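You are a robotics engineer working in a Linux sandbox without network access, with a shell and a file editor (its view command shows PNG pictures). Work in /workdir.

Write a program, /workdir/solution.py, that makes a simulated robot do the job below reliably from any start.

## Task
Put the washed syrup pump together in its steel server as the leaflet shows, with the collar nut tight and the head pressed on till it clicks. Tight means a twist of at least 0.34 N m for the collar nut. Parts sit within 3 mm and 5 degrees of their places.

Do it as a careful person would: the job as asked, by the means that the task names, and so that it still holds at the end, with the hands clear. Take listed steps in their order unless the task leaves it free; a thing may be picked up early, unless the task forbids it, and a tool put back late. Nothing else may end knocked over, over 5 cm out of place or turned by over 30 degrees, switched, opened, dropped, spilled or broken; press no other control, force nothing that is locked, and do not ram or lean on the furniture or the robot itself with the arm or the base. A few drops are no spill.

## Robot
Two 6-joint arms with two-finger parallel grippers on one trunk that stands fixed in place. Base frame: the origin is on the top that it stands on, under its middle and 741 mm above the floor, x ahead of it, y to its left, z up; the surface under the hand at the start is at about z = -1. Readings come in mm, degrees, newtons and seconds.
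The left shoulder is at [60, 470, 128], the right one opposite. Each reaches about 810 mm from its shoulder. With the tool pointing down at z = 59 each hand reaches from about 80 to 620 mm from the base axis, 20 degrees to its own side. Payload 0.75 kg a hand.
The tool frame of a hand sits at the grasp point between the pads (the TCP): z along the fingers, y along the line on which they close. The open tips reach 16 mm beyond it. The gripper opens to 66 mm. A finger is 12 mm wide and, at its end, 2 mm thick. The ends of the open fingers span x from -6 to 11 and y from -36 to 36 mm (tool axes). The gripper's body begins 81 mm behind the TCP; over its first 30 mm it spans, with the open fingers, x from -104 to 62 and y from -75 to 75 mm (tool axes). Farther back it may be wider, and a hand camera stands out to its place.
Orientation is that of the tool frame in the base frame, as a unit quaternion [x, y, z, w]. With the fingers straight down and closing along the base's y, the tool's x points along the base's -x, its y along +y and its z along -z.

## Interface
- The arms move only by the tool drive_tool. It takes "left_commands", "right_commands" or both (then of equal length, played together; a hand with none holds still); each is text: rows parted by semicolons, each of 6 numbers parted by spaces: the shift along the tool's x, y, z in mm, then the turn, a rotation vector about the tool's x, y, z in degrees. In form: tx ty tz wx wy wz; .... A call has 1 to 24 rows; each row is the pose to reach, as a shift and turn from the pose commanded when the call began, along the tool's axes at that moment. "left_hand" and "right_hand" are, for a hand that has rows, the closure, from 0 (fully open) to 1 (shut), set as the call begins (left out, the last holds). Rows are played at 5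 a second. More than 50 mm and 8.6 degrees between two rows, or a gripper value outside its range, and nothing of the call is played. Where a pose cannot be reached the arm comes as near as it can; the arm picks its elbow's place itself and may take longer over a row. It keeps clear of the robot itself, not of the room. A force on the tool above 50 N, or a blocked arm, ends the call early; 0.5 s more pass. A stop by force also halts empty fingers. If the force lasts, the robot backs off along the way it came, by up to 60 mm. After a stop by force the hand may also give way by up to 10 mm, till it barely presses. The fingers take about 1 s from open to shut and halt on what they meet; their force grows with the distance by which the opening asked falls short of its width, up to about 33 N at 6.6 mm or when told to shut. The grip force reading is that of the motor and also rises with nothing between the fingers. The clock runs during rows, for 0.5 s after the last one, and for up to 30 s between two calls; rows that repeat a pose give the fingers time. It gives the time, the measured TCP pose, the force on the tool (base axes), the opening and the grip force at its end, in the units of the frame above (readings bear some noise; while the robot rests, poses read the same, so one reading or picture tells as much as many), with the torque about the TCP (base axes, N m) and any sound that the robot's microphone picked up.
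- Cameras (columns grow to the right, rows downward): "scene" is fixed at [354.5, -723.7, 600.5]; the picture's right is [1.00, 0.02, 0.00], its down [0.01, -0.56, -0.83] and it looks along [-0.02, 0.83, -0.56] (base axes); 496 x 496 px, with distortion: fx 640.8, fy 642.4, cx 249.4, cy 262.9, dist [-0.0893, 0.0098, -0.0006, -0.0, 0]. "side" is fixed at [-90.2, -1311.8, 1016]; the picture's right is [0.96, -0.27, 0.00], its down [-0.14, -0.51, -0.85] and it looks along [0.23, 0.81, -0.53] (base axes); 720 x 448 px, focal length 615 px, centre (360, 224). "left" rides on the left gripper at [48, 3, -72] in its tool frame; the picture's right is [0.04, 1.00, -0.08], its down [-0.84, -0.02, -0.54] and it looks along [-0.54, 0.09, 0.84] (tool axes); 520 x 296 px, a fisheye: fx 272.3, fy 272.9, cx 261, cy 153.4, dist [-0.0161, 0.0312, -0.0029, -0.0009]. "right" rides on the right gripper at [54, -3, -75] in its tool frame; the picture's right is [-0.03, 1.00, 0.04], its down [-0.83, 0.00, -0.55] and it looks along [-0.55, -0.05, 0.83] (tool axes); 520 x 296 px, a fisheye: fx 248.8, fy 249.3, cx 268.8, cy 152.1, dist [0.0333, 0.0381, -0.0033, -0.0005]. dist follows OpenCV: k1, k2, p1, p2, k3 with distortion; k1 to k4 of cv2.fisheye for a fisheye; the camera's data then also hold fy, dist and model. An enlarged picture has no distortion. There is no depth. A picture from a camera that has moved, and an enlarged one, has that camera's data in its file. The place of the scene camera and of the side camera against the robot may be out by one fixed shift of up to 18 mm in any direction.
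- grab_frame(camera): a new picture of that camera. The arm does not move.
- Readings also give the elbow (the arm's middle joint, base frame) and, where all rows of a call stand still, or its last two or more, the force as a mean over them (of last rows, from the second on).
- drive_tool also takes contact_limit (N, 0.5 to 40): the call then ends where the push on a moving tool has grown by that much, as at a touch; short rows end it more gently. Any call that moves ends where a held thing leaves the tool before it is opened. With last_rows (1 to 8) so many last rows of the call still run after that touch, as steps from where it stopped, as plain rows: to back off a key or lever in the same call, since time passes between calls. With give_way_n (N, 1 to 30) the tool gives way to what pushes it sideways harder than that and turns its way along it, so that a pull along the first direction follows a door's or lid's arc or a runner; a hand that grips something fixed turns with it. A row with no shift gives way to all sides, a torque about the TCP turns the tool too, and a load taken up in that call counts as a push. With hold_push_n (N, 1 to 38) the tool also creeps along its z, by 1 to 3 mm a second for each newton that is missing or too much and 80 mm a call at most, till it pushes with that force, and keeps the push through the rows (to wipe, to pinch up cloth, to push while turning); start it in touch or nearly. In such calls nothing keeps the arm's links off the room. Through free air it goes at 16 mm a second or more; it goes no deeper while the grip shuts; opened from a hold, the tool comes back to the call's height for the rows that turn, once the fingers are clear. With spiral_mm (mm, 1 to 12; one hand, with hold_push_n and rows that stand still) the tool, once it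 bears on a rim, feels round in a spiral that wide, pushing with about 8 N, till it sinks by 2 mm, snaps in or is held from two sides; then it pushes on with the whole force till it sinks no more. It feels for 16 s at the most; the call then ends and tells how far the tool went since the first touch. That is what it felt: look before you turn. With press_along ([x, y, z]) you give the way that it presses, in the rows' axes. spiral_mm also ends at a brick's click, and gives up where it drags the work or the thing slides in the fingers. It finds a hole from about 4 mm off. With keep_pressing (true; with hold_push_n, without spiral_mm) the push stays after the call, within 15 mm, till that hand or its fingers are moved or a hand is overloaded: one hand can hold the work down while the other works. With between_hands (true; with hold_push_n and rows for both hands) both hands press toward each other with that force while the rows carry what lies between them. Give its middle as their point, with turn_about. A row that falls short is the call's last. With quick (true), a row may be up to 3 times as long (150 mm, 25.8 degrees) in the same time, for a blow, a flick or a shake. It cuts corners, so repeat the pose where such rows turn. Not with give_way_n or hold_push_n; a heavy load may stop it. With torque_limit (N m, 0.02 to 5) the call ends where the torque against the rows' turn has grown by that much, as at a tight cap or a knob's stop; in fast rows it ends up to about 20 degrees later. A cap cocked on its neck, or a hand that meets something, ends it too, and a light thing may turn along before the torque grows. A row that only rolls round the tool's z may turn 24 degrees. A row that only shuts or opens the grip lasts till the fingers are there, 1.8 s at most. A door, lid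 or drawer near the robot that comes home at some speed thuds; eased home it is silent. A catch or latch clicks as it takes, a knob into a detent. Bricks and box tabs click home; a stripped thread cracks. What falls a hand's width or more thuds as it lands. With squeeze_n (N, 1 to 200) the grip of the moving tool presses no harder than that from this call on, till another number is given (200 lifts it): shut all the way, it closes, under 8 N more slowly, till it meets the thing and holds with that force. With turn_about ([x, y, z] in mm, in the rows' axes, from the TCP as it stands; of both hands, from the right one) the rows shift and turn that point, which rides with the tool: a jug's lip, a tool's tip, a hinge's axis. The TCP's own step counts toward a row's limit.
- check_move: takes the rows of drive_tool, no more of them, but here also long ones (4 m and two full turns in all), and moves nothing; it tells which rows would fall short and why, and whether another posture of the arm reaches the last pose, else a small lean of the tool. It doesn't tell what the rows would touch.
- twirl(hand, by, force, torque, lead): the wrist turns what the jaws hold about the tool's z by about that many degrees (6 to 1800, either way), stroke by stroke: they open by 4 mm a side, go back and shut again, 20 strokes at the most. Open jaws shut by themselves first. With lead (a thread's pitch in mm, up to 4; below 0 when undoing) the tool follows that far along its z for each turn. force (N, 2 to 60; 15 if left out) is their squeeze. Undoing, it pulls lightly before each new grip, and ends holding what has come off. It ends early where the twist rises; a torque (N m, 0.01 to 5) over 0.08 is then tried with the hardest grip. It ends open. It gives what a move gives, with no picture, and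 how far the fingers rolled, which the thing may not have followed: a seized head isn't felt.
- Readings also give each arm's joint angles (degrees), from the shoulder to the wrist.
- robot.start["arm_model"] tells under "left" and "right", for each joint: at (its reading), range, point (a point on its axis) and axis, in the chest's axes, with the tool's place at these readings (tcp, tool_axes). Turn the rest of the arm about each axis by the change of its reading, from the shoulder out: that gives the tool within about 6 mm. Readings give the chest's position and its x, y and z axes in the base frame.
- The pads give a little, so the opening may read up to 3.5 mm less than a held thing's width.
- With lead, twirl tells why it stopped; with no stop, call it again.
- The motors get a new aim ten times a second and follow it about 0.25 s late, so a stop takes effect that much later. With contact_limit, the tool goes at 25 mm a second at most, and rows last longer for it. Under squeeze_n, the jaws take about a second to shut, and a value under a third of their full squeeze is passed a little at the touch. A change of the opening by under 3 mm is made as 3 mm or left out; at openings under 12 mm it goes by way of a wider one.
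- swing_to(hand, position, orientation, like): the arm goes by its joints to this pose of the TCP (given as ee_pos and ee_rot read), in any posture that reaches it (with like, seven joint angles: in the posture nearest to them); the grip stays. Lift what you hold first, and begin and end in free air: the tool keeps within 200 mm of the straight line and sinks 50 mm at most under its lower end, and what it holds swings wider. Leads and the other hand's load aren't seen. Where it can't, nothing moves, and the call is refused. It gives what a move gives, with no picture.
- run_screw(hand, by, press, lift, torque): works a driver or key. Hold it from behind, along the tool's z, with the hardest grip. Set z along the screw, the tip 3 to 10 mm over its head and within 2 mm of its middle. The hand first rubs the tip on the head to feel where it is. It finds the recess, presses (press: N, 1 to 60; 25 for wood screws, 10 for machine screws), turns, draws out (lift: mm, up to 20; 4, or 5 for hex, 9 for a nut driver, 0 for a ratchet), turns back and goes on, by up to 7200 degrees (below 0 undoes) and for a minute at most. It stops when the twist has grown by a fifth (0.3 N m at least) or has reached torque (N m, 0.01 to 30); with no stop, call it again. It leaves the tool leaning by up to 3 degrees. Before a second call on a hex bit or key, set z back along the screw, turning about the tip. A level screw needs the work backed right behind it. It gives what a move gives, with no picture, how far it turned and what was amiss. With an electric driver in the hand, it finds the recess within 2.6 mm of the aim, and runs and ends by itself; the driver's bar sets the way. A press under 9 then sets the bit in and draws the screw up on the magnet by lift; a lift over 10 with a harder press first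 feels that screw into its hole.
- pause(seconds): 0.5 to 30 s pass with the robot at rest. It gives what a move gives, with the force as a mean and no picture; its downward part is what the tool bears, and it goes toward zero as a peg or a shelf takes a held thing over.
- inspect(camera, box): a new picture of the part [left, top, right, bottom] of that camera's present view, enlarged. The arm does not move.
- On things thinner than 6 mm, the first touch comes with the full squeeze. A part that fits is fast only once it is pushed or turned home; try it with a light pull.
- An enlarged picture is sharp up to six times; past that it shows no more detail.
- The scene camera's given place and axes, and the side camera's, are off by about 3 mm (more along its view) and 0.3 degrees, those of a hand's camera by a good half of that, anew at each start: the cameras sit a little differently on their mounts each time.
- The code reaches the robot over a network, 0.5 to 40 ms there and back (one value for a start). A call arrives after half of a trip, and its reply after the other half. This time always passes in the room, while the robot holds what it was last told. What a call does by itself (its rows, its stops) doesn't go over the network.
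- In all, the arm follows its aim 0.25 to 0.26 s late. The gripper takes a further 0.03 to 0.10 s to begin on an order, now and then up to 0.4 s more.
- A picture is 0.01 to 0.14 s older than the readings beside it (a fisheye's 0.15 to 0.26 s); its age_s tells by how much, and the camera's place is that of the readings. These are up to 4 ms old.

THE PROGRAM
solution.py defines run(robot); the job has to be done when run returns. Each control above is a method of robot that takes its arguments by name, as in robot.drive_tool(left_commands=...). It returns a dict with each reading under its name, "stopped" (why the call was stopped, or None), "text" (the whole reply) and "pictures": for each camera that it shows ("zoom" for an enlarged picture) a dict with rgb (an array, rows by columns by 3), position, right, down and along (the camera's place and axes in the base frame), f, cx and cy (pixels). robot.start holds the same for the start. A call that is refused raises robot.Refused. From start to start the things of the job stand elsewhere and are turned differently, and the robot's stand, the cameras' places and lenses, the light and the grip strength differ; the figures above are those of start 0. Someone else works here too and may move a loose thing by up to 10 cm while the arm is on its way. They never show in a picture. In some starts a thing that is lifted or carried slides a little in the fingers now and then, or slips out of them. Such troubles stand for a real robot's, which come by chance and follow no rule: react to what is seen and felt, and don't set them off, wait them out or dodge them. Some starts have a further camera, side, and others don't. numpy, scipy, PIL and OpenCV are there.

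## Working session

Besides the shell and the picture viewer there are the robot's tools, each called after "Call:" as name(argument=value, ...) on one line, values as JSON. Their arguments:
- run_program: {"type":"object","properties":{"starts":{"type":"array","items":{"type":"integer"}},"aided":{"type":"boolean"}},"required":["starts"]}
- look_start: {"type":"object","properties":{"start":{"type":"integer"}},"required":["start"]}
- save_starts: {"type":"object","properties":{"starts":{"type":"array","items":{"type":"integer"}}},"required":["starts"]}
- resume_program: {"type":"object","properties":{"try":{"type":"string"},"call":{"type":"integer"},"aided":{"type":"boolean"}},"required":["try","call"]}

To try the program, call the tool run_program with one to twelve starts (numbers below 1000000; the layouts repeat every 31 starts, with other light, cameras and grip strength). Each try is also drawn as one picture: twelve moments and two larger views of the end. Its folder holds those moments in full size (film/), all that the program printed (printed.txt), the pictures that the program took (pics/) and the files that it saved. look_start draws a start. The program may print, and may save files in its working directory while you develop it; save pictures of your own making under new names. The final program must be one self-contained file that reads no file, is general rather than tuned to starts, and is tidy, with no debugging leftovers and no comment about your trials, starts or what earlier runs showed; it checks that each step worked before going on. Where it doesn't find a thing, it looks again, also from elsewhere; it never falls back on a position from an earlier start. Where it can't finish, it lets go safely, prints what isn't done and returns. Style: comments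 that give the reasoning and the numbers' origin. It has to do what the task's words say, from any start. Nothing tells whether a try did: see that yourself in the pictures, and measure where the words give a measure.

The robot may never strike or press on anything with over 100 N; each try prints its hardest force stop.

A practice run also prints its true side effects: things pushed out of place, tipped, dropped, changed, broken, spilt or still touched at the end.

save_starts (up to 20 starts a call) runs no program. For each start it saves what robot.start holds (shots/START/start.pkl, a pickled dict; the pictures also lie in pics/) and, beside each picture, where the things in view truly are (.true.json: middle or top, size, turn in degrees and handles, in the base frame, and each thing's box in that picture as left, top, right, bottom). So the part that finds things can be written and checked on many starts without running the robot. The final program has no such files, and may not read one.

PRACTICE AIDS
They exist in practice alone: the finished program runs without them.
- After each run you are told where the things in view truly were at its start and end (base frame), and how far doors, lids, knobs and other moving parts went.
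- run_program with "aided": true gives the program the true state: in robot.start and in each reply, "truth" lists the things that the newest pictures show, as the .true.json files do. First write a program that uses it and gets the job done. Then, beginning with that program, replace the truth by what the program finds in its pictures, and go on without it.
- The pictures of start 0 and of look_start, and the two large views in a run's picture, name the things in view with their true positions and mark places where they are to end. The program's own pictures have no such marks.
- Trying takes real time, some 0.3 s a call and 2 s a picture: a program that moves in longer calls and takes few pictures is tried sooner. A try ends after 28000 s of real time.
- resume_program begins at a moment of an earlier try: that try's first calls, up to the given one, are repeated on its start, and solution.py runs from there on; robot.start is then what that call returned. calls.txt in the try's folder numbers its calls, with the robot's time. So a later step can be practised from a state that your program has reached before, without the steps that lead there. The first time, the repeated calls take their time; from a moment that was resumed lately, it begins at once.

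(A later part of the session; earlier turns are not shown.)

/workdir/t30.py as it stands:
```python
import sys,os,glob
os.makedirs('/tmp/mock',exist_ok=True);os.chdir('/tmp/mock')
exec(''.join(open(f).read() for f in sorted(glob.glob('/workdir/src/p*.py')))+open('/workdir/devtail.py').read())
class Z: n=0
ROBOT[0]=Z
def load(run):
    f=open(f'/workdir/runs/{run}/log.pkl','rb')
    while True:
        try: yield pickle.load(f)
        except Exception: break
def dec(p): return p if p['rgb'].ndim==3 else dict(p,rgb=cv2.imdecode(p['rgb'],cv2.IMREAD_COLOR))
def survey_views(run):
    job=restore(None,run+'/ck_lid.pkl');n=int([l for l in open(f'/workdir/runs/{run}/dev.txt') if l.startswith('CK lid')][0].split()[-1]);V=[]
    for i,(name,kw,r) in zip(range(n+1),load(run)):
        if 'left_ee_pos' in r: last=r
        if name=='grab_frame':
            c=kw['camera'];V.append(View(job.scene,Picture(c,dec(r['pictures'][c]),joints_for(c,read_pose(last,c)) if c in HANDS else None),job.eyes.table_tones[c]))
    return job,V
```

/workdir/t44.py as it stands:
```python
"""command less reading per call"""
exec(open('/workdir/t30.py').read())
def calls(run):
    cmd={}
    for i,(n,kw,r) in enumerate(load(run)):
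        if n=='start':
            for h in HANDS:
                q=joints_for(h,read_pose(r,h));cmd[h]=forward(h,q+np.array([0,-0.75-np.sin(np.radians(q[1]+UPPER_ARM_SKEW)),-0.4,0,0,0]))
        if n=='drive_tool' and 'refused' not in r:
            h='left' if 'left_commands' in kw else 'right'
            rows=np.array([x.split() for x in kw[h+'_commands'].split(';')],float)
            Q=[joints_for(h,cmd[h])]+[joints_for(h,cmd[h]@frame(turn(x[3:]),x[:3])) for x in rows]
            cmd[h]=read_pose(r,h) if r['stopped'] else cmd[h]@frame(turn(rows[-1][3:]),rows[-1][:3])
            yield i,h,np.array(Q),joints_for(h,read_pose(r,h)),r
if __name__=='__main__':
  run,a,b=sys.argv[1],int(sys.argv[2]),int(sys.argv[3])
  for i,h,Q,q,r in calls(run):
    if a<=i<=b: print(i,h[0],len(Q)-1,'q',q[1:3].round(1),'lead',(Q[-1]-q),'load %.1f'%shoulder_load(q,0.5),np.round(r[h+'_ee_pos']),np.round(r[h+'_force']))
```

```bash
cd /workdir && cat src/p7_job.py | sed -n 1,340p
```

```text
# ---------------------------------------------------------------------------------------------
# The job
# ---------------------------------------------------------------------------------------------

class Job:
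    """Finds, takes and seats the parts one by one, and checks each before the next."""

    # Tool places (x, y, yaw, lean) of the left hand whose views cover its half of the table twice.
    LOOKOUTS = ((220, 380, -10, -6), (340, 400, -90, -15), (400, 250, -60, 20), (330, 150, -90, 8), (200, 200, 0, -6))
    ATTEMPTS = 8
    TIGHT = 0.34      # N m, as the task asks
    NUT_HOME = 19.2   # the tight nut's height on the lid
    PITCH = 2.0       # of its thread

    def __init__(self, robot):
        self.scene = Scene(robot.start)
        self.arms = {hand: Arm(robot, self.scene, hand) for hand in HANDS}
        self.plan, self.eyes = Planner(self.scene), Eyes(robot, self.scene)
        self.arm = self.arms["left"]   # the one at work; the other is parked
        self.fastened = set()          # the nut once it is tight, the head once it has clicked

    # ----- moving -----

    def travel(self, arm, goal):
        legs = self.plan.route(arm.hand, goal)
        for leg in legs:
            if leg is legs[-1] or norm(step_between(arm.pose, leg[-1])) > 3:
                arm.follow([self.scene.joints_at(arm.hand, pose) for pose in leg], rest=3 if leg is legs[-1] else 1)

    def park(self, arm):
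        side = np.sign(SHOULDER[arm.hand][1])
        pose = frame(pointing_down(side * 25, 10), SHOULDER[arm.hand] + (220, side * 100, 170))
        if norm(step_between(arm.pose, pose)) > 20:
            self.travel(arm, pose)

    def use(self, hand):
        if self.arm.hand != hand:
            self.park(self.arm)
        self.arm = self.arms[hand]
        return self.arm

    def rise(self, arm, top, more=25):
        """Lift the fingertips straight up past a height, and then as much more as the reach allows."""
        clear = top + 6 - apply(arm.pose, finger_points(arm.opening))[:, 2].min()
        if clear > 0:
            arm.glide(shifted(arm.pose, clear * UP), step=12)
        arm.glide(self.plan.within_reach(arm.hand, shifted(arm.pose, more * UP)), step=20)

    # ----- finding -----

    def views(self, height=335):
        """Views of the whole table: the scene camera's, and those of the empty hands."""
        yield self.eyes.view("scene")
        for hand in HANDS:
            if not self.scene.held_by(hand):
                arm, side = self.use(hand), np.sign(SHOULDER[hand][1])
                arm.grip(FULL_OPENING)
                for x, y, yaw, lean in self.LOOKOUTS:
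                    lookout = frame(pointing_down(side * yaw, lean), (x, side * y, height))
                    if self.plan.room(hand, lookout, FULL_OPENING) > 0:
                        with contextlib.suppress(NoWay):
                            self.travel(arm, self.plan.within_reach(hand, lookout))
                            yield self.eyes.view(hand)

    def survey(self):
        """Map the parts and all else on the table."""
        for hand in HANDS:
            self.park(self.use(hand))
        missing, views = [name for name in PARTS if name not in self.scene.parent], []
        for view in self.views():
            self.eyes.search(view, missing)
            views.append(view)
        self.plan.clutter = Relief(self.scene, views)
        if "server" in missing:
            self.need("server")

    def wider_views(self):
        """Views for finding a part again: from where the hand is, from above that, from everywhere."""
        arm = self.arm
        yield self.eyes.view(arm.hand)
        yield self.eyes.view("scene")
        self.rise(arm, self.scene.table, max(0, 270 - arm.pose[2, 3]))
        if not self.scene.held_by(arm.hand):
            arm.grip(FULL_OPENING)
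        yield self.eyes.view(arm.hand)
        self.park(arm)
        yield from self.views()
        yield from self.views(height=250)

    def find(self, name):
        """Search the table for a part. Tells whether it was found."""
        if name != "server":   # the seats hang on the server, so it stays on the map till it is found anew
            self.scene.forget(name)
        missing = [name]
        for view in self.wider_views():
            self.eyes.search(view, missing)
            lying = view.lying(name, self.plan.clutter) if missing and name in TOPPLED else []
            if not missing or any(self.eyes.confirm(view, name, pose, True) for _, pose in lying):
                self.plan.clutter.clear(self.scene)
                return True
        return False

    def need(self, name):
        if not self.find(name):
            raise GiveUp(f"the {name} cannot be found")

    def behold(self, arm, name):
        if not self.eyes.look(arm.hand, name)[name]:
            raise Lost(name)

    def check_server(self, fits):
        if not self.eyes.server_stays(fits):
            raise Lost("server")

    def look_from(self, point, overhead):
        """Bring a camera to where it sees a point, best that of the hand at work."""
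        for hand in sorted(HANDS, key=lambda hand: hand != self.arm.hand):
            pose = self.plan.viewpoint(hand, point, overhead)
            if pose is not None:
                self.use(hand).grip(FULL_OPENING)
                self.travel(self.arm, pose)
                return

    def overview(self):
        """Go to where the whole server shows, and fit it with all that is in it."""
        stack = self.scene.stack("server")
        top = self.eyes.skin(*stack)[:, 2].max() - self.scene.table
        self.look_from(self.scene.points("server", (top + SHAPES["server"].height) / 2 * UP), overhead=False)
        self.check_server(self.eyes.look(self.arm.hand, *(name for name in stack if name in PLAIN_PARTS)))

    # ----- taking -----

    def holds(self, arm, name):
        """The soft pads make the opening read up to 3.5 mm less than the part's width."""
        grasp, scale = grasp_of(name), self.scene.scale
        return grasp.waist * scale - 4.5 < arm.opening < grasp.width * scale + 2

    def entered(self, name):
        """Whether a part is some millimetres into its seat."""
        offset = self.scene.pose(name)[:3, 3] - self.plan.entry_place(name)
        return offset[2] < -3 and norm(offset[:2]) < 8 and (name != "lid" or tilt_of(self.scene.pose(name)) < 2.5)

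    def close_on(self, name, arm, axes, at):
        """Go to a part and shut the fingers on it."""
        scene, plan, grasp = self.scene, self.plan, grasp_of(name)
        planned, pad = scene.pose(name)[:3, 3], (PAD_X, 0, grasp.depth)

        def goal(back=0.0):
            pose = plan.tool_on(name, axes, at)
            return shifted(pose, -back * pose[:3, 2])

        def check():
            if name == "spring":   # a far picture may have mixed up its coils
                scene.loosen(name, [2, 2, 0, 0, 0, 2])
            self.behold(arm, name)
            if norm(scene.pose(name)[:3, 3] - planned) > 12:
                raise Trouble(f"the {name} was moved")

        arm.grip(plan.opening_for(name))
        above = goal(plan.BACK_OFF + 30)
        self.travel(arm, plan.within_reach(arm.hand, shifted(above, max(0, 135 - above[2, 3]) * UP)))
        view = self.eyes.view(arm.hand)
        self.eyes.search(view, [])
        if view.picture.holds(scene.middle_in(view.picture, name)[0], 25):
            check()
        # Someone may move it while the hand comes, so the last look is from just above it.
        for back in (plan.BACK_OFF, 23):
            arm.glide(goal(back), step=25)
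            check()
        arm.glide(goal(10), step=10)
        arm.settle(goal(5), pad, np.array([1.5, 1.5, 2, 2, 2, 3]), tries=3)
        arm.settle(goal(), pad, np.array([1.0, 1.0, 1.0, 2, 2, 3]), tries=5)
        arm.grip(0, grasp.force)
        if not self.holds(arm, name):
            raise Trouble(f"the fingers missed the {name}")

    def take(self, name, hand, *way):
        scene, arm, planned = self.scene, self.use(hand), self.plan.tool_on(name, *way)
        try:
            self.close_on(name, arm, *way)
        except Trouble:
            self.plan.failed.append((hand, planned))
            raise
        held = inverse(arm.pose) @ scene.pose(name)
        held[1, 3] -= apply(held, pinched(name, held))[1]   # the fingers centre it
        droop = tilt_of(scene.pose(name)) / 10   # a part that lay may swing down between the pads
        scene.put(name, arm.hand, held, [1.2, 0.3, 1.2, 1.2, 2.5 + droop, 1.5], pinched(name, held))
        if not self.entered(name):
            arm.glide(shifted(arm.pose, 30 * UP), step=12)
        self.behold(arm, name)

    def lean_and_twist(self, name):
        return lean_and_twist(self.scene.relative(name))

    def check_grip(self, arm, name):
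        self.eyes.doubt_grip(name)
        self.behold(arm, name)

    def set_down(self, name, arm):
        """Put the held part on a free spot, for the other hand or for another grip."""
        scene, stand = self.scene, self.plan.stand_for(arm.hand, name, self.scene.relative(name))
        if stand is None:
            raise Trouble(f"no place to put the {name} down")

        def goal(height):
            return shifted(holder(scene.relative(name), stand), (scene.table + height) * UP)

        self.travel(arm, goal(25))
        self.eyes.search(self.eyes.view(arm.hand), [])
        self.check_grip(arm, name)
        arm.glide(goal(6), step=10)
        arm.settle(goal(4), scene.relative(name)[:3, 3], np.array([3, 3, 2, 1, 1, 4.0]))
        arm.press(goal(-4), 7)
        arm.relax()
        level = holder(scene.relative(name), stand) @ scene.relative(name)
        pose = nudged(level, step_between(level, scene.pose(name)) * (1, 1, 0, 0, 0, 1))
        arm.grip(self.plan.opening_for(name))
        scene.put(name, "table", pose, [2, 2, 0, 0, 0, 3])
        self.rise(arm, self.eyes.skin(name)[:, 2].max())
        self.behold(arm, name)

    def choose_ball(self):
        """The balls are alike. The one that is harder to get at waits till the table is clearer."""
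        if (self.scene.parent.get("inlet ball", "table") == "table"
                and self.plan.grip_cost("outlet ball") < self.plan.grip_cost("inlet ball") - 0.5):
            self.scene.swap("inlet ball", "outlet ball")

    def drag_server(self):
        """If the server shuts a part in, drag it aside while it is empty. Pushed higher up, it would tip."""
        scene, shift = self.scene, self.plan.server_shift()
        if shift is None:
            return
        _, hand, *way = self.plan.wall_grip(shift)
        arm = self.use(hand)
        self.close_on("server", arm, *way)
        start = arm.pose
        arm.glide(shifted(start, shift), step=4, free=False)
        arm.press(shifted(arm.pose, -10 * UP), 5)
        arm.relax()
        scene.nominal["server"] = shifted(scene.nominal["server"], (arm.pose - start)[:3, 3] * (1, 1, 0))
        scene.shaken(4)
        arm.grip(self.plan.opening_for("server"))
        self.rise(arm, scene.table + SHAPES["server"].height)
        self.overview()

    def make_room(self, name):
        """Free a part that is hemmed in, by putting its neighbour elsewhere."""
        blocker = self.plan.blocker(name)
        way = blocker and self.plan.relay(blocker)
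        if way:
            self.take(blocker, *way)
            self.set_down(blocker, self.arm)

    def fetch(self, name):
        """Get a part into a hand that can seat it."""
        if self.scene.held_by(self.arm.hand) not in (None, name):
            self.set_down(self.scene.held_by(self.arm.hand), self.arm)
        if name in ("lid", "inlet ball") and self.scene.parent.get(name) not in HANDS:
            self.choose_ball()
        if self.scene.stack("server") == ["server"] and not self.scene.held_by(self.arm.hand):
            self.drag_server()
        for _ in range(4):
            if name not in self.scene.parent:
                self.need(name)
            if self.scene.parent[name] == "table" and self.plan.grip_cost(name) == 10:
                self.make_room(name)
            if self.scene.parent[name] not in HANDS:
                way = self.plan.direct(name) or self.plan.relay(name)
                if way is None:
                    raise GiveUp(f"no hand can bring the {name} to the server")
                self.take(name, *way)
            if self.entered(name) or self.plan.place_yaw(self.arm.hand, name, *self.lean_and_twist(name))[0] < np.inf:
                return
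            self.set_down(name, self.arm)
        raise Trouble(f"no grip on the {name} suits its seat")

    # ----- seating -----

    def aim(self, name, place, yaw):
        """The tool's pose at which the held part is upright at the place; lid and spout square to the server."""
        square = wrap(heading(self.scene.pose("server")[:, 0]) - self.lean_and_twist(name)[1] - yaw, 90)
        return holder(self.scene.relative(name), frame(rot_z(yaw + square * (name in SQUARED)), place))

    def check_mouth(self, arm, name):
        """See the held part and the mouth in one picture, so that the arm's error drops out.

        The lid hides its mouth; there the other parts on the table serve as landmarks.
        """
        mouth = SEATS[name].mouth
        if name == "lid":
            fits = self.eyes.see_all(self.eyes.view(arm.hand).picture, [name])
        else:
            skin = shape_of(mouth).skin
            top = self.scene.points(mouth, skin[skin[:, 2] > skin[:, 2].max() - 25])
            fits = self.eyes.look(arm.hand, name, mouth, points=np.vstack([self.eyes.skin(name), top]), margin=14)
            self.check_server(fits)
        if not fits[name]:
            raise Lost(name)

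    def bring(self, name, arm):
        """Carry the held part over its seat, by way of a place nearby from which the mouth shows well."""
        plan, seat, hand = self.plan, SEATS[name], arm.hand
        yaw = plan.place_yaw(hand, name, *self.lean_and_twist(name))[1]

        def above(height):
            return self.aim(name, plan.entry_place(name, height + seat.lip), yaw)

        poses = [plan.within_reach(hand, shifted(above(22), rot_z(yaw) @ (ahead, aside, 0)))
                 for ahead in (-70, -40, -15, 12, 35) for aside in (0, -20, 20, -45, 45, -75, 75, -105, 105)]
        seen = np.array([self.eyes.top_seen(hand, pose, seat.mouth) for pose in poses])
        costs = [plan.carry_cost(hand, pose) + norm(step_between(above(22), pose)) / 45 for pose in poses]
        self.travel(arm, poses[np.argmin(costs - 6 * seen / max(seen.max(), 1))])
        self.scene.shaken()
        self.check_grip(arm, name)
        self.eyes.see_all(self.eyes.view(hand).picture, [seat.mouth])
        if name == "lid":
            self.behold(arm, "server")
        else:
            self.check_mouth(arm, name)
        if norm(step_between(arm.pose, above(22))) > 45:
            arm.glide(above(22), step=15)
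        arm.glide(above(12), step=15)
        if seat.lip:
            self.check_mouth(arm, name)
        return yaw

    def enter(self, name, arm):
        """Line the held part up and lower it into its seat. If it lands on the rim, try beside."""
        plan, seat, yaw = self.plan, SEATS[name], self.bring(name, arm)
        slack = seat.slack * np.array([1, 1, 3, 2, 2, 2 if name in SQUARED else 10])
        lowest = (plan.release_place(name) - plan.entry_place(name))[2]
        asides, nudge = [np.zeros(3), *circle(1.3, 0, 6)], np.zeros(3)
        while asides:
            aside = asides.pop(0)

            def goal(height):
                return self.aim(name, plan.entry_place(name, max(height, lowest)) + aside, yaw)
```

```bash
cd /workdir && cat src/p7_job.py | sed -n 340,660p
```

```text
            arm.glide(goal(5), step=10)
            for looks in range(4):
                self.eyes.doubt_grip(name, 0.2)
                self.check_mouth(arm, name)
                lip = apply(self.scene.relative(name), seat.lip * UP)
                miss = arm.miss(goal(3), lip)
                if norm(miss) > 12:
                    raise Trouble(f"the {name} has shifted")
                if looks and norm(miss / slack) < 1.3:
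                    break
                arm.settle(goal(3), lip, slack)
            if lowest > 0:
                return
            if arm.glide(goal(-4), step=4, free=False):
                raise Trouble(arm.reply["stopped"])
            if not arm.press(goal(-5), seat.force) or name == "plunger":   # its seal drags from 4.7 mm on
                self.eyes.doubt_grip(name)   # on the rim it may have tipped or slid in the fingers instead
                self.check_mouth(arm, name)
                if self.entered(name):
                    return
            nudge += arm.reply[arm.hand + "_force"]   # the rim's chamfer pushes toward the middle
            asides.sort(key=lambda aside: -aside @ nudge)
            self.scene.shaken()
            self.eyes.doubt_grip(name)
        raise Trouble(f"the {name} does not go in")

    def left_in_seat(self, name):
        """Put a part on the map where it stays when let go: the plunger and the head stick, the others drop."""
        scene, seat = self.scene, SEATS[name]
        held = inverse(scene.pose(seat.parent)) @ scene.pose(name)
        height = held[2, 3] / scene.scale
        height = max(seat.rest, height) if name in STICKING else min(seat.rest, height + 1)
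        scene.put(name, seat.parent, frame(rot_z(heading(held[:, 0])), height * UP), [0.5, 0.5, 2, 1.2, 1.2, 2])
        scene.shaken()

    def press_plunger(self, arm):
        """Its seal drags with up to 28 N all the way down; the spring then stops it short."""
        goal = self.aim("plunger", self.plan.release_place("plunger"), arm.yaw)
        arm.press(shifted(goal, 6 * UP), 36)
        arm.press(goal, np.clip(arm.push + 9, 18, 38))
        arm.relax()
        self.eyes.doubt_grip("plunger")
        self.eyes.look(arm.hand, "plunger")

    def seat(self, name, arm):
        arm.heard.clear()
        if not self.entered(name):
            self.enter(name, arm)
        if name == "head":
            self.press_head(arm)
        elif name == "plunger":
            self.press_plunger(arm)
        elif arm.press(self.aim(name, self.plan.release_place(name), arm.yaw), SEATS[name].force):
            arm.relax()
        elif name == "lid":   # it is pushed past its seat, so something has to be felt there
            raise Lost("server")
        if not self.holds(arm, name):
            raise Trouble(f"the {name} slipped out")
        self.left_in_seat(name)
        # The fingertips are inside the bore when they let the first ball go.
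        arm.grip(20 if name == "inlet ball" else self.plan.opening_for(name))
        if name == "nut":
            self.tighten(arm)
        self.rise(arm, self.eyes.skin(*self.scene.stack("server"))[:, 2].max())

    def measure(self, name):
        """Look for a part in its seat, from a better place if need be. Tells whether it shows there."""
        if name in FAINT_PARTS:
            self.look_from(self.plan.entry_place(name), overhead=True)
            self.scene.loosen(name, [1, 1, 0, 0, 0, 0])
            fits = self.eyes.look(self.arm.hand, name, SEATS[name].mouth)
            self.check_server(fits)
            return bool(fits[name])
        self.eyes.see_all(self.eyes.view(self.arm.hand).picture)
        if name != "nut" and self.eyes.look(self.arm.hand, name)[name].sure:   # the nut may have turned the server
            return True
        if name in STICKING:
            self.scene.loosen(name, [0, 0, 15, 0, 0, 0])
        self.overview()
        return bool(self.eyes.look(self.arm.hand, name)[name])

    def check_seat(self, name):
        scene, seat, expected, hand = self.scene, SEATS[name], self.scene.relative(name), self.arm.hand
        if not self.measure(name) and not self.find(name):
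            # It was let go in its seat, so glare or a dark bore may hide it.
            print(f"The {name} shows neither in its seat nor on the table; it is taken to be in.")
            scene.put(name, seat.parent, expected, [1, 1, 1, 0, 0, 0])
        if name in STICKING and scene.parent[name] == seat.parent and self.stands_proud(name):
            self.press_on_top(name, self.use(hand))
            self.measure(name)
        if name in scene.PLAY and self.seated(name):
            scene.pin(name, self.NUT_HOME if name == "nut" else seat.rest)

    def stands_proud(self, name):
        """Whether a part in the server is not all the way down. One that is shows within 1.5 mm."""
        if name == "head":
            return name not in self.fastened or self.scene.pose(name)[2, 3] > self.plan.head_place()[2] + 2.3
        return self.scene.relative(name)[2, 3] > SEATS[name].rest + 2.3

    def seated(self, name):
        """Whether a part sits in its place. The head shows the plunger's play most, so it decides on that."""
        scene = self.scene
        if scene.parent.get(name) != SEATS[name].parent or name == "nut" and name not in self.fastened:
            return False
        if name in FAINT_PARTS:
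            return True
        pose = scene.pose(name)
        if name == "head":
            askew = wrap(heading(pose[:, 0]) - heading(scene.pose("server")[:, 0]), 90)
            true = norm((pose[:3, 3] - self.plan.head_place())[:2]) < 2 and np.hypot(tilt_of(pose), askew) < 3
        else:
            true = norm(scene.relative(name)[:2, 3]) < 3 and tilt_of(pose) < (2.5 if name == "lid" else 5)
        return true and not self.stands_proud(name)

    # ----- the nut -----

    def swing(self, arm, by, step, sink=(0, 0)):
        """Joint readings that turn the tool about the neck's axis, while it sinks from and to."""
        axis, start = frame(position=self.scene.points("lid", 30 * UP)), arm.pose
        turns = np.linspace((0, sink[0]), (by, sink[1]), int(abs(by) / step) + 2)[1:]
        return [self.scene.joints_at(arm.hand, axis @ frame(rot_z(angle), -depth * UP) @ inverse(axis) @ start)
                for angle, depth in turns]

    def swing_open(self, arm, yaw):
        outward = heading(arm.pose[:3, 3] - SHOULDER[arm.hand])
        arm.relax()
        arm.grip(FULL_OPENING)
        arm.follow(self.swing(arm, wrap(yaw - outward) - wrap(arm.yaw - outward), 8))

    def regrip_nut(self, arm, yaw, lean):
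        self.swing_open(arm, yaw)
        self.scene.shaken()
        self.scene.loosen("nut", [0.1, 0.1, 1, 0.2, 0.2, 0])
        self.check_server(self.eyes.look(arm.hand, "nut", margin=40))
        arm.settle(self.plan.tool_at("nut", self.scene.pose("nut")[:3, 3], pointing_down(yaw, lean)),
                   (PAD_X, 0, GRASPS["nut"].depth), np.array([0.8, 0.8, 1.5, 1, 1, 5]))
        arm.grip(0)

    def nut_nearly_home(self):
        return self.scene.relative("nut")[2, 3] < self.NUT_HOME + 2.8

    def run_down(self, arm, by, easy):
        """Turn the nut on by one stroke. Tells whether the twist rose over those read while it ran easily.

        On a slippery table the server would turn along at a twist too small to feel, so near the
        thread's end the hand bears down a little.
        """
        dip = 3.0 * self.nut_nearly_home()
        path = self.swing(arm, -by, 4, (dip, dip + 0.3 + self.PITCH * by / 360))
        for first in range(0, len(path), 8):
            stopped = arm.follow(path[first:first + 8], free=False, rest=2, torque_limit=0.2)
            if stopped or arm.twist > np.median(easy) + 0.14:
                self.scene.loosen("server", [1, 1, 0, 0, 0, 10])
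                return True
            easy.append(arm.twist)
        return False

    def twist_home(self, arm, wanted):
        """Wind up the soft wrist step by step. Tells whether the mean of three readings got to that twist.

        Pressing down keeps the server from turning along, so the push grows from step to step.
        """
        top, twists = arm.pose[2, 3], [0, 0, 0]
        arm.press(shifted(arm.pose, -4 * UP), 10)
        axis = arm.command @ inverse(arm.pose) @ frame(position=self.scene.points("lid", 30 * UP))
        while len(twists) < 28 and np.mean(twists[-3:]) < wanted:
            if top - arm.pose[2, 3] > 7 or len(twists) > 9 and max(twists) < 0.18:
                break   # the pads have slid down, or the nut still runs freely
            push, by = np.clip(3 * len(twists), 13, 29), -1.5 * (twists[-1] < wanted + 0.02)
            sink = np.clip((push - arm.push) / 4, -1, 2.5)
            arm.play([axis @ frame(rot_z(by), -sink * UP) @ inverse(axis) @ arm.command] * 3)
            twists.append(arm.twist)
        arm.relax()
        self.scene.loosen("server", [1, 1, 0, 0, 0, len(twists) / 1.5])
        return np.mean(twists[-3:]) >= wanted

    def tighten(self, arm):
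        """Run the nut down its thread of about three turns, and twist it tight.

        The reading holds the wrist's friction too, about 0.1 N m, and 0.08 more is kept as a margin.
        Where the server turns along before that, the margin comes down step by step.
        """
        came, came_yaw, easy, wanted = arm.pose, arm.yaw, [0.1], self.TIGHT + 0.18
        lean, first, last = self.plan.stroke(arm.hand)
        for _ in range(int(7 * 360 / (first - last))):
            self.regrip_nut(arm, first, lean)
            if self.run_down(arm, first - last, easy):   # the joints' friction can end a stroke too
                self.regrip_nut(arm, min(first, (first + last) / 2 + 20), lean)
                if self.nut_nearly_home():
                    if self.twist_home(arm, wanted):
                        self.fastened.add("nut")
                        break
                    wanted = max(wanted - 0.02, self.TIGHT + np.median(easy) + 0.03)
        self.swing_open(arm, came_yaw)
        arm.glide(frame(came[:3, :3], arm.pose[:3, 3] + 5 * UP))

    # ----- the head -----

    def clicked(self, arm):
        if any("snap" in sound or "click" in sound for sound in arm.heard):
            self.fastened.add("head")
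        return "head" in self.fastened

    def press_head(self, arm):
        """Push the held head on till it clicks, then centre it, since the plunger has play."""
        goal = self.aim("head", self.plan.head_place() - 5 * UP, arm.yaw)
        if not self.clicked(arm):
            arm.press(goal, 33, lambda: self.clicked(arm))
            arm.relax()
        self.check_grip(arm, "head")
        self.eyes.see_all(self.eyes.view(arm.hand).picture)
        if self.clicked(arm):
            place = np.r_[self.plan.head_place()[:2], self.scene.pose("head")[2, 3] - 0.5]
            arm.glide(self.aim("head", place, arm.yaw), free=False)

    def press_on_top(self, name, arm):
        """Where the pads slide before a part is home, press it with the fingertips.

        They stand 13 mm apart, so that they bear on the hollow plunger's rim.
        """
        scene, outward = self.scene, heading(self.scene.pose(name)[:3, 3] - SHOULDER[arm.hand])

        def touch(lean, above):
            axes = pointing_down(outward, lean)
            return frame(axes, scene.points(name, (shape_of(name).height + above) * UP) - axes @ (PAD_X, 0, TIP_Z))

        lean = min(self.plan.LEANS, key=lambda lean: self.plan.strain(arm.hand, [touch(lean, 25)]) + lean / 20)
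        arm.grip(13)
        self.travel(arm, touch(lean, 25))
        self.behold(arm, name)
        arm.glide(touch(lean, 6), step=10)
        arm.settle(touch(lean, 4), (PAD_X, 0, TIP_Z), np.array([1, 1, 2, 3, 3, 5.0]))
        way, awaited = scene.relative(name)[2, 3] - SEATS[name].rest, name == "head" and not self.clicked(arm)
        arm.press(touch(lean, -way - 8), 36, lambda: awaited and self.clicked(arm))
        arm.relax()
        if name == "head":
            self.clicked(arm)
        scene.put(name, SEATS[name].parent, shifted(scene.relative(name), -way * UP), [0.5, 0.5, 3, 1.2, 1.2, 2])
        scene.shaken()
        self.rise(arm, touch(lean, 0)[2, 3])
        arm.grip(FULL_OPENING)

    # ----- the whole -----

    def recover(self, trouble):
        """Get the hand clear after a trouble, and bring the map up to date."""
        scene, arm = self.scene, self.arm
        arm.relax()
        arm.play([arm.command] * 4)   # time for the fingers to shut, if the part has left them
        name = scene.held_by(arm.hand)
        if name and self.entered(name) and (name in STICKING or not self.holds(arm, name)):
            self.left_in_seat(name)   # a pull on what sticks would lift the pump out
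        elif name and not self.holds(arm, name):
            scene.forget(name)
        if not scene.held_by(arm.hand):
            arm.grip(min(FULL_OPENING, arm.opening + 18 * (not isinstance(trouble, Bump))))
        self.rise(arm, scene.table, 50)
        if isinstance(trouble, Bump):
            self.need("server")
        elif isinstance(trouble, Lost) and scene.parent.get(trouble.name) not in HANDS:
            self.need(trouble.name)

    def install(self, name):
        if not self.seated(name):
            self.fetch(name)
            self.seat(name, self.arm)
        self.check_seat(name)
        if not self.seated(name):
            raise Trouble(f"the {name} does not sit right")

    def persist(self, step, *arguments):
        """Do a step, and after a trouble again from where things stand then."""
        trouble = None
        for _ in range(self.ATTEMPTS):
            try:
                if trouble:
                    self.recover(trouble)
                return step(*arguments)
            except Trouble as new:
                trouble = new
        raise GiveUp(trouble)

    def leave(self):
        """Stand what is still in the hand on the table, unless it is in its seat, and park."""
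        arm, name = self.arm, self.scene.held_by(self.arm.hand)
        arm.relax()
        if name and not self.entered(name):
            self.set_down(name, arm)
        else:
            self.scene.forget(name)
            arm.grip(min(FULL_OPENING, arm.opening + 18))
            self.rise(arm, self.scene.table, 60)
        self.park(arm)


def run(robot):
    job, todo = Job(robot), list(PARTS[1:])
    try:
        job.persist(job.survey)
        while todo:
            job.persist(job.install, todo[0])
            todo.pop(0)
    except Exception as trouble:   # whatever ends the job, the hand still has to let go
        print(f"Not done: {', '.join(todo)} ({trouble}).")
    try:
        job.leave()
    except (Trouble, robot.Refused) as trouble:
        print(f"The hand is not parked ({trouble}).")
```

```bash
cd /workdir && cat t45.py; cat build.py; cat full.py; cat devtail.py; ls runs | tail -30; du -sh runs
```

```text
__name__='x';exec(open('/workdir/t44.py').read())
for run in sys.argv[1:]:
    S={h:[] for h in HANDS};notes=[]
    for i,h,Q,q,r in calls(run):
        nom=forward(h,q+np.array([0,-0.75-np.sin(np.radians(q[1]+UPPER_ARM_SKEW)),-0.4,0,0,0]))
        S[h].append((i,*step_between(nom,forward(h,Q[-1]))))
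        t=r['text'].split('\n')[0]
        if not t.startswith('t:') and ('short' in t or 'reach' in t or 'commanded' in t): notes.append((i,t[:230]))
    for h in HANDS:
        A=np.array(S[h]);print(run[-3:],h[0],*[f"{int(a[0,0])}:{np.median(a[:,1:],0).round().astype(int).tolist()}".replace(' ','') for a in np.array_split(A,min(6,len(A)//25+1))])
    for n in notes[:3]: print('   ',n)
import glob,sys
def core(): return ''.join(open(f).read() for f in sorted(glob.glob('/workdir/src/p*.py')))
open('/workdir/core.py','w').write(core())
if len(sys.argv)>1:
    tail='' if sys.argv[1]=='final' else '\n\n'+open('/workdir/devtail.py').read()+'\n'+open(sys.argv[1]).read()
    open('/workdir/solution.py','w').write(core()+tail)
_run=run
def run(robot): _run(Logged(robot))
# ---- dev only ----
import pickle, sys, time, os
sys.path.insert(0, '/workdir')
np.set_printoptions(precision=2, suppress=True, linewidth=200)
def dlog(*a):
    with open('dev.txt','a') as f: print(*a,file=f)
class Logged:
    def __init__(s, robot):
        s.robot, s.start, s.Refused, s.n = robot, robot.start, robot.Refused, 0
        s.f = open('log.pkl', 'wb'); s.last = robot.start; s.put('start', {}, robot.start)
    def put(s, name, kw, r):
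        r = dict(r)
        if r.get('pictures'):
            r['pictures'] = {k: dict(p, rgb=cv2.imencode('.png', np.asarray(p['rgb']))[1]) for k, p in r['pictures'].items()}
        pickle.dump((name, kw, r), s.f); s.f.flush()
    def __getattr__(s, name):
        def call(**kw):
            s.n += 1
            try: r = getattr(s.robot, name)(**kw)
            except s.Refused as e:
                s.put(name, kw, {'refused': str(e)}); raise
            s.put(name, kw, r); s.last = r
            if r.get('heard') or r.get('stopped'): dlog(f'#{s.n} heard',r.get('heard'),'stopped',(r.get('stopped') or '')[:110])
            return r
        return call
NAME={'syrup server':'server','server lid':'lid','pump cylinder':'cylinder','pump spring':'spring','pump plunger':'plunger','collar nut':'nut','portion ring':'ring','pump head':'head'}
def tr(robot,name):
    k={v:k for k,v in NAME.items()}.get(name,'valve ball')
    return [(t['centre'],t['yaw'],t['tilt'],t['foot_top_z']) for t in robot.last.get('truth',[]) if t['name']==k]
def terr(robot,name,pose):
    return min([norm((np.array(c)+(rot_z(y)@[0,24,0] if name=='head' else 0)-pose[:3,3])[:2]) for c,y,_,_ in tr(robot,name)],default=999)
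def overlay(scene,picture,r,n):
    im=picture.rgb.copy()
    for k in r:
        o,P,N,c=scene.samples(picture,k,scene.state if r[k] or r[k].state is None else r[k].state)
        if not len(P): continue
        u=picture.project(P);d,f=picture.nearest_edge(u,N,2.0)
        for a,ok in zip(u,f&(abs(d)<1.3)): cv2.circle(im,tuple(int(v) for v in np.round(a*8)),7,((0,255,0) if r[k] else (255,255,0)) if ok else (255,0,255),-1,cv2.LINE_AA,3)
    cv2.imwrite(f'v{n:04d}.jpg',im[...,::-1],[1,92])
LAST={}
_see=Scene.see
def see(self,picture,name,**k):
    f=_see(self,picture,name,**k);LAST.update(fit=f,picture=picture);return f
Scene.see=see
_see_all=Eyes.see_all
def see_all(self,picture,named=()):
    r=_see_all(self,picture,named);n=self.robot.n
    dlog(f'  #{n}',picture.camera[0],' '.join(f"{k[:3]}:{100*f.share:.0f}/{f.samples}/{f.surprise:.1f}{'' if f else '!'}" for k,f in r.items() if f.samples or k in named))
    overlay(self.scene,picture,r,n);return r
Eyes.see_all=see_all
_confirm=Eyes.confirm
def confirm(self,view,name,pose,anew):
    LAST.clear();e=terr(self.robot,name,pose@frame(position=shape_of(name).height/2*UP));r=_confirm(self,view,name,pose,anew);f=LAST.get('fit',Fit())
    sc=[a for a,p in view.cache if p is pose]
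    dlog(f'  #{self.robot.n} confirm',view.picture.camera,name.replace(' ','_'),int(anew),'lying'*int(tilt_of(pose)>45),f'score {sc[0]:.2f} err {e:.0f} share {f.share:.2f} n {f.samples} sur {f.surprise:.1f}',r)
    if LAST and r: overlay(self.scene,LAST['picture'],{name:f},self.robot.n)
    return r
Eyes.confirm=confirm
_sightings=View.best_poses
def sightings(self,name,*a):
    self.cache=_sightings(self,name,*a);return self.cache
View.best_poses=sightings
class _P(pickle.Pickler):
    def persistent_id(s,o):
        if isinstance(o,Logged): return 'robot'
        if isinstance(o,type) and globals().get(o.__name__) is o and o.__module__==Job.__module__: return o.__name__
def save(job,tag):
    """checkpoint for resume_program"""
    import gzip
    with gzip.open(f'ck_{tag}.pkl','wb',1) as f: _P(f).dump(job)
    dlog('CK',tag,'call',ROBOT[0].n)
def restore(robot,path):
    import glob,gzip
    R=robot and Logged(robot)
    class U(pickle.Unpickler):
        def persistent_load(s,k): return R if k=='robot' else globals()[k]
    job=U(gzip.open(glob.glob('/workdir/runs/'+path)[0])).load()
    if R:
        for a in job.arms.values(): a.reply=robot.start
    return job
def relief_picture(job,path='relief.png'):
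    r=job.plan.clutter;im=cv2.applyColorMap(np.uint8(np.sqrt(r.heights/300)*255),cv2.COLORMAP_TURBO);im=cv2.resize(im,None,fx=2.5,fy=2.5,interpolation=0)
    for n in job.scene.parent:
        for p in (job.eyes.skin(n)-r.grid[0,0]+2.5)/2: im[int(p[0]),int(p[1])]=255
    cv2.imwrite(path,im[::-1,::-1])
def _trace(cls,name,show=lambda s,a,r:''):
    f=getattr(cls,name)
    def g(self,*a,**k):
        t=time.process_time()
        try: r=f(self,*a,**k)
        except Trouble as e: dlog(f'#{ROBOT[0].n}',name,'raised',repr(e)[:120]);raise
        dlog(f'#{ROBOT[0].n}',name,*[x for x in a if isinstance(x,str)],show(self,a,r),f'cpu{time.process_time()-t:.0f}' if time.process_time()-t>8 else '');return r
    setattr(cls,name,g)
ROBOT=[None]
_li=Logged.__init__
def li(s,robot): _li(s,robot);ROBOT[0]=s
Logged.__init__=li
def _rel(job,n):
    p=inverse(job.scene.pose('server'))@job.scene.pose(n)
    return f"z {job.scene.relative(n)[2,3]:.1f} off {p[:2,3]} tilt {tilt_of(p):.1f} yaw {wrap(heading(p[:,0]),90):.1f}"
def _off(job,n):
    d=job.scene.points(n,SEATS[n].lip*UP)-job.plan.entry_place(n,SEATS[n].lip)
    return rot_z(job.arm.yaw).T@d
_trace(Planner,'server_shift',lambda s,a,r:r)
def _way(r): return r and (r[0],round(yaw_of(r[1])),round(180-tilt_of(r[1])),round(r[2][2]))
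for _n in('direct','relay'): _trace(Planner,_n,lambda s,a,r:_way(r))
_trace(Planner,'stroke',lambda s,a,r:np.round(r))
_trace(Planner,'stand_for',lambda s,a,r:None if r is None else (r[:3,3].round(),round(yaw_of(r)),round(tilt_of(r))))
_trace(Arm,'press',lambda s,a,r:f"firm {r} miss {s.miss(a[0],(0,0,0))} F {s.reply[s.hand+'_force']}")
_trace(Job,'take',lambda s,a,r:f"open {s.arm.opening} lean/twist {np.round(s.lean_and_twist(a[0]),1)} mid {apply(s.scene.relative(a[0]),grasp_of(a[0]).height*s.scene.scale*UP)}")
_trace(Job,'check_mouth',lambda s,a,r:f"off {_off(s,a[1])} tilt {tilt_of(s.scene.pose(a[1])):.1f} lean {s.lean_and_twist(a[1])[0]:.1f} mid {apply(s.scene.relative(a[1]),grasp_of(a[1]).height*s.scene.scale*UP)}")
_trace(Job,'regrip_nut',lambda s,a,r:_rel(s,'nut')+f" server {heading(s.scene.pose('server')[:,0]):.1f} open {s.arm.opening}")
_trace(Job,'check_seat',lambda s,a,r:_rel(s,a[0])+f" seated {s.seated(a[0])} TRUE {tr(ROBOT[0],a[0])}")
_trace(Job,'twist_home',lambda s,a,r:f"M {s.arm.reply[s.arm.hand+'_moment']}")
for _n in('make_room','drag_server','set_down','find','enter','press_on_top','fetch','seat','overview'): _trace(Job,_n,lambda s,a,r:'' if r is None else r)
_trace(Job,'measure',lambda s,a,r:f'{r} '+_rel(s,a[0]))
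_recover=Job.recover
def recover(self,trouble):
    name=self.scene.held_by(self.arm.hand)
    print(f'#{ROBOT[0].n}',name,'TROUBLE',str(trouble)[:90]);dlog('TROUBLE',name,trouble);_recover(self,trouble)
Job.recover=recover
_persist=Job.persist
def persist(self,step,name=None):
    if name is None: return _persist(self,step)
    save(self,name.replace(' ',''))
    if name=='lid': relief_picture(self);print('missing',[n for n in PARTS if n not in self.scene.parent]) if len(self.scene.parent)<10 else 0
    _persist(self,step,name)
    if name=='head': print('DONE calls',ROBOT[0].n,'cpu',round(time.process_time()),_rel(self,'head'))
Job.persist=persist
def go_on(robot,path,name,last='head'):
    job=restore(robot,f"{path}/ck_{name.replace(' ','')}.pkl")
    for n in PARTS[PARTS.index(name):PARTS.index(last)+1]: job.persist(job.install,n)
    job.leave()
017_start0
018_start0
019_start0
034_start37
034_start42
034_start49
037_start45
037_start62
037_start63
037_start65
037_start66
037_start67
037_start78
037_start81
040_start69
041_start101
041_start102
041_start104
041_start105
041_start65
041_start67
041_start94
041_start95
041_start99
042_start101
042_start105
042_start65
042_start72
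042_start78
042_start99
8.5G	runs
```

```bash
cd /workdir && cat t44.py; python3 t45.py 041_start94 041_start102 042_start101 042_start105 2>&1 | cut -c1-330
```

```text
"""command less reading per call"""
exec(open('/workdir/t30.py').read())
def calls(run):
    cmd={}
    for i,(n,kw,r) in enumerate(load(run)):
        if n=='start':
            for h in HANDS:
                q=joints_for(h,read_pose(r,h));cmd[h]=forward(h,q+np.array([0,-0.75-np.sin(np.radians(q[1]+UPPER_ARM_SKEW)),-0.4,0,0,0]))
        if n=='drive_tool' and 'refused' not in r:
            h='left' if 'left_commands' in kw else 'right'
            rows=np.array([x.split() for x in kw[h+'_commands'].split(';')],float)
            Q=[joints_for(h,cmd[h])]+[joints_for(h,cmd[h]@frame(turn(x[3:]),x[:3])) for x in rows]
            cmd[h]=read_pose(r,h) if r['stopped'] else cmd[h]@frame(turn(rows[-1][3:]),rows[-1][:3])
            yield i,h,np.array(Q),joints_for(h,read_pose(r,h)),r
if __name__=='__main__':
  run,a,b=sys.argv[1],int(sys.argv[2]),int(sys.argv[3])
  for i,h,Q,q,r in calls(run):
    if a<=i<=b: print(i,h[0],len(Q)-1,'q',q[1:3].round(1),'lead',(Q[-1]-q),'load %.1f'%shoulder_load(q,0.5),np.round(r[h+'_ee_pos']),np.round(r[h+'_force']))
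t94 l 1:[-1,0,0,0,0,0] 200:[-1,0,-2,0,0,0] 306:[-1,0,-8,1,1,0] 488:[-2,0,9,-1,0,0] 583:[-1,1,-14,2,1,-1] 732:[0,-1,-18,2,1,-2]
t94 r 4:[1,0,-1,0,0,0] 334:[0,1,-6,0,0,0] 368:[0,1,-6,0,0,0] 400:[1,0,-4,1,1,0] 704:[1,-1,12,2,0,0]
102 l 1:[0,0,-1,0,0,0] 356:[-1,0,-8,0,0,0]
102 r 4:[1,1,0,0,0,0] 163:[0,0,-5,-1,0,0] 295:[-1,-1,-3,0,0,0] 458:[0,-1,-3,0,0,0] 582:[0,-1,2,0,0,0] 692:[-1,-1,-11,-1,1,-1]
101 l 1:[1,1,0,0,0,0] 128:[0,2,2,-1,0,0] 304:[-1,1,5,0,0,0] 396:[-1,1,-5,0,0,0] 523:[-2,1,-5,1,0,0] 1069:[-1,0,-6,0,0,0]
101 r 4:[0,0,0,0,0,0] 612:[-1,0,-4,0,0,0] 703:[-1,0,-5,0,0,0] 786:[0,1,-2,0,0,0] 870:[-1,-1,-11,-1,1,-1] 956:[-1,1,-19,-2,1,-1]
105 l 1:[0,1,0,-1,0,0]
105 r 4:[1,1,-2,0,0,0] 179:[8,6,-5,-1,0,0] 314:[8,6,-4,0,1,0] 458:[8,6,1,0,0,0] 582:[6,5,-6,-1,1,-1] 705:[0,-1,-11,-1,1,-1]
```

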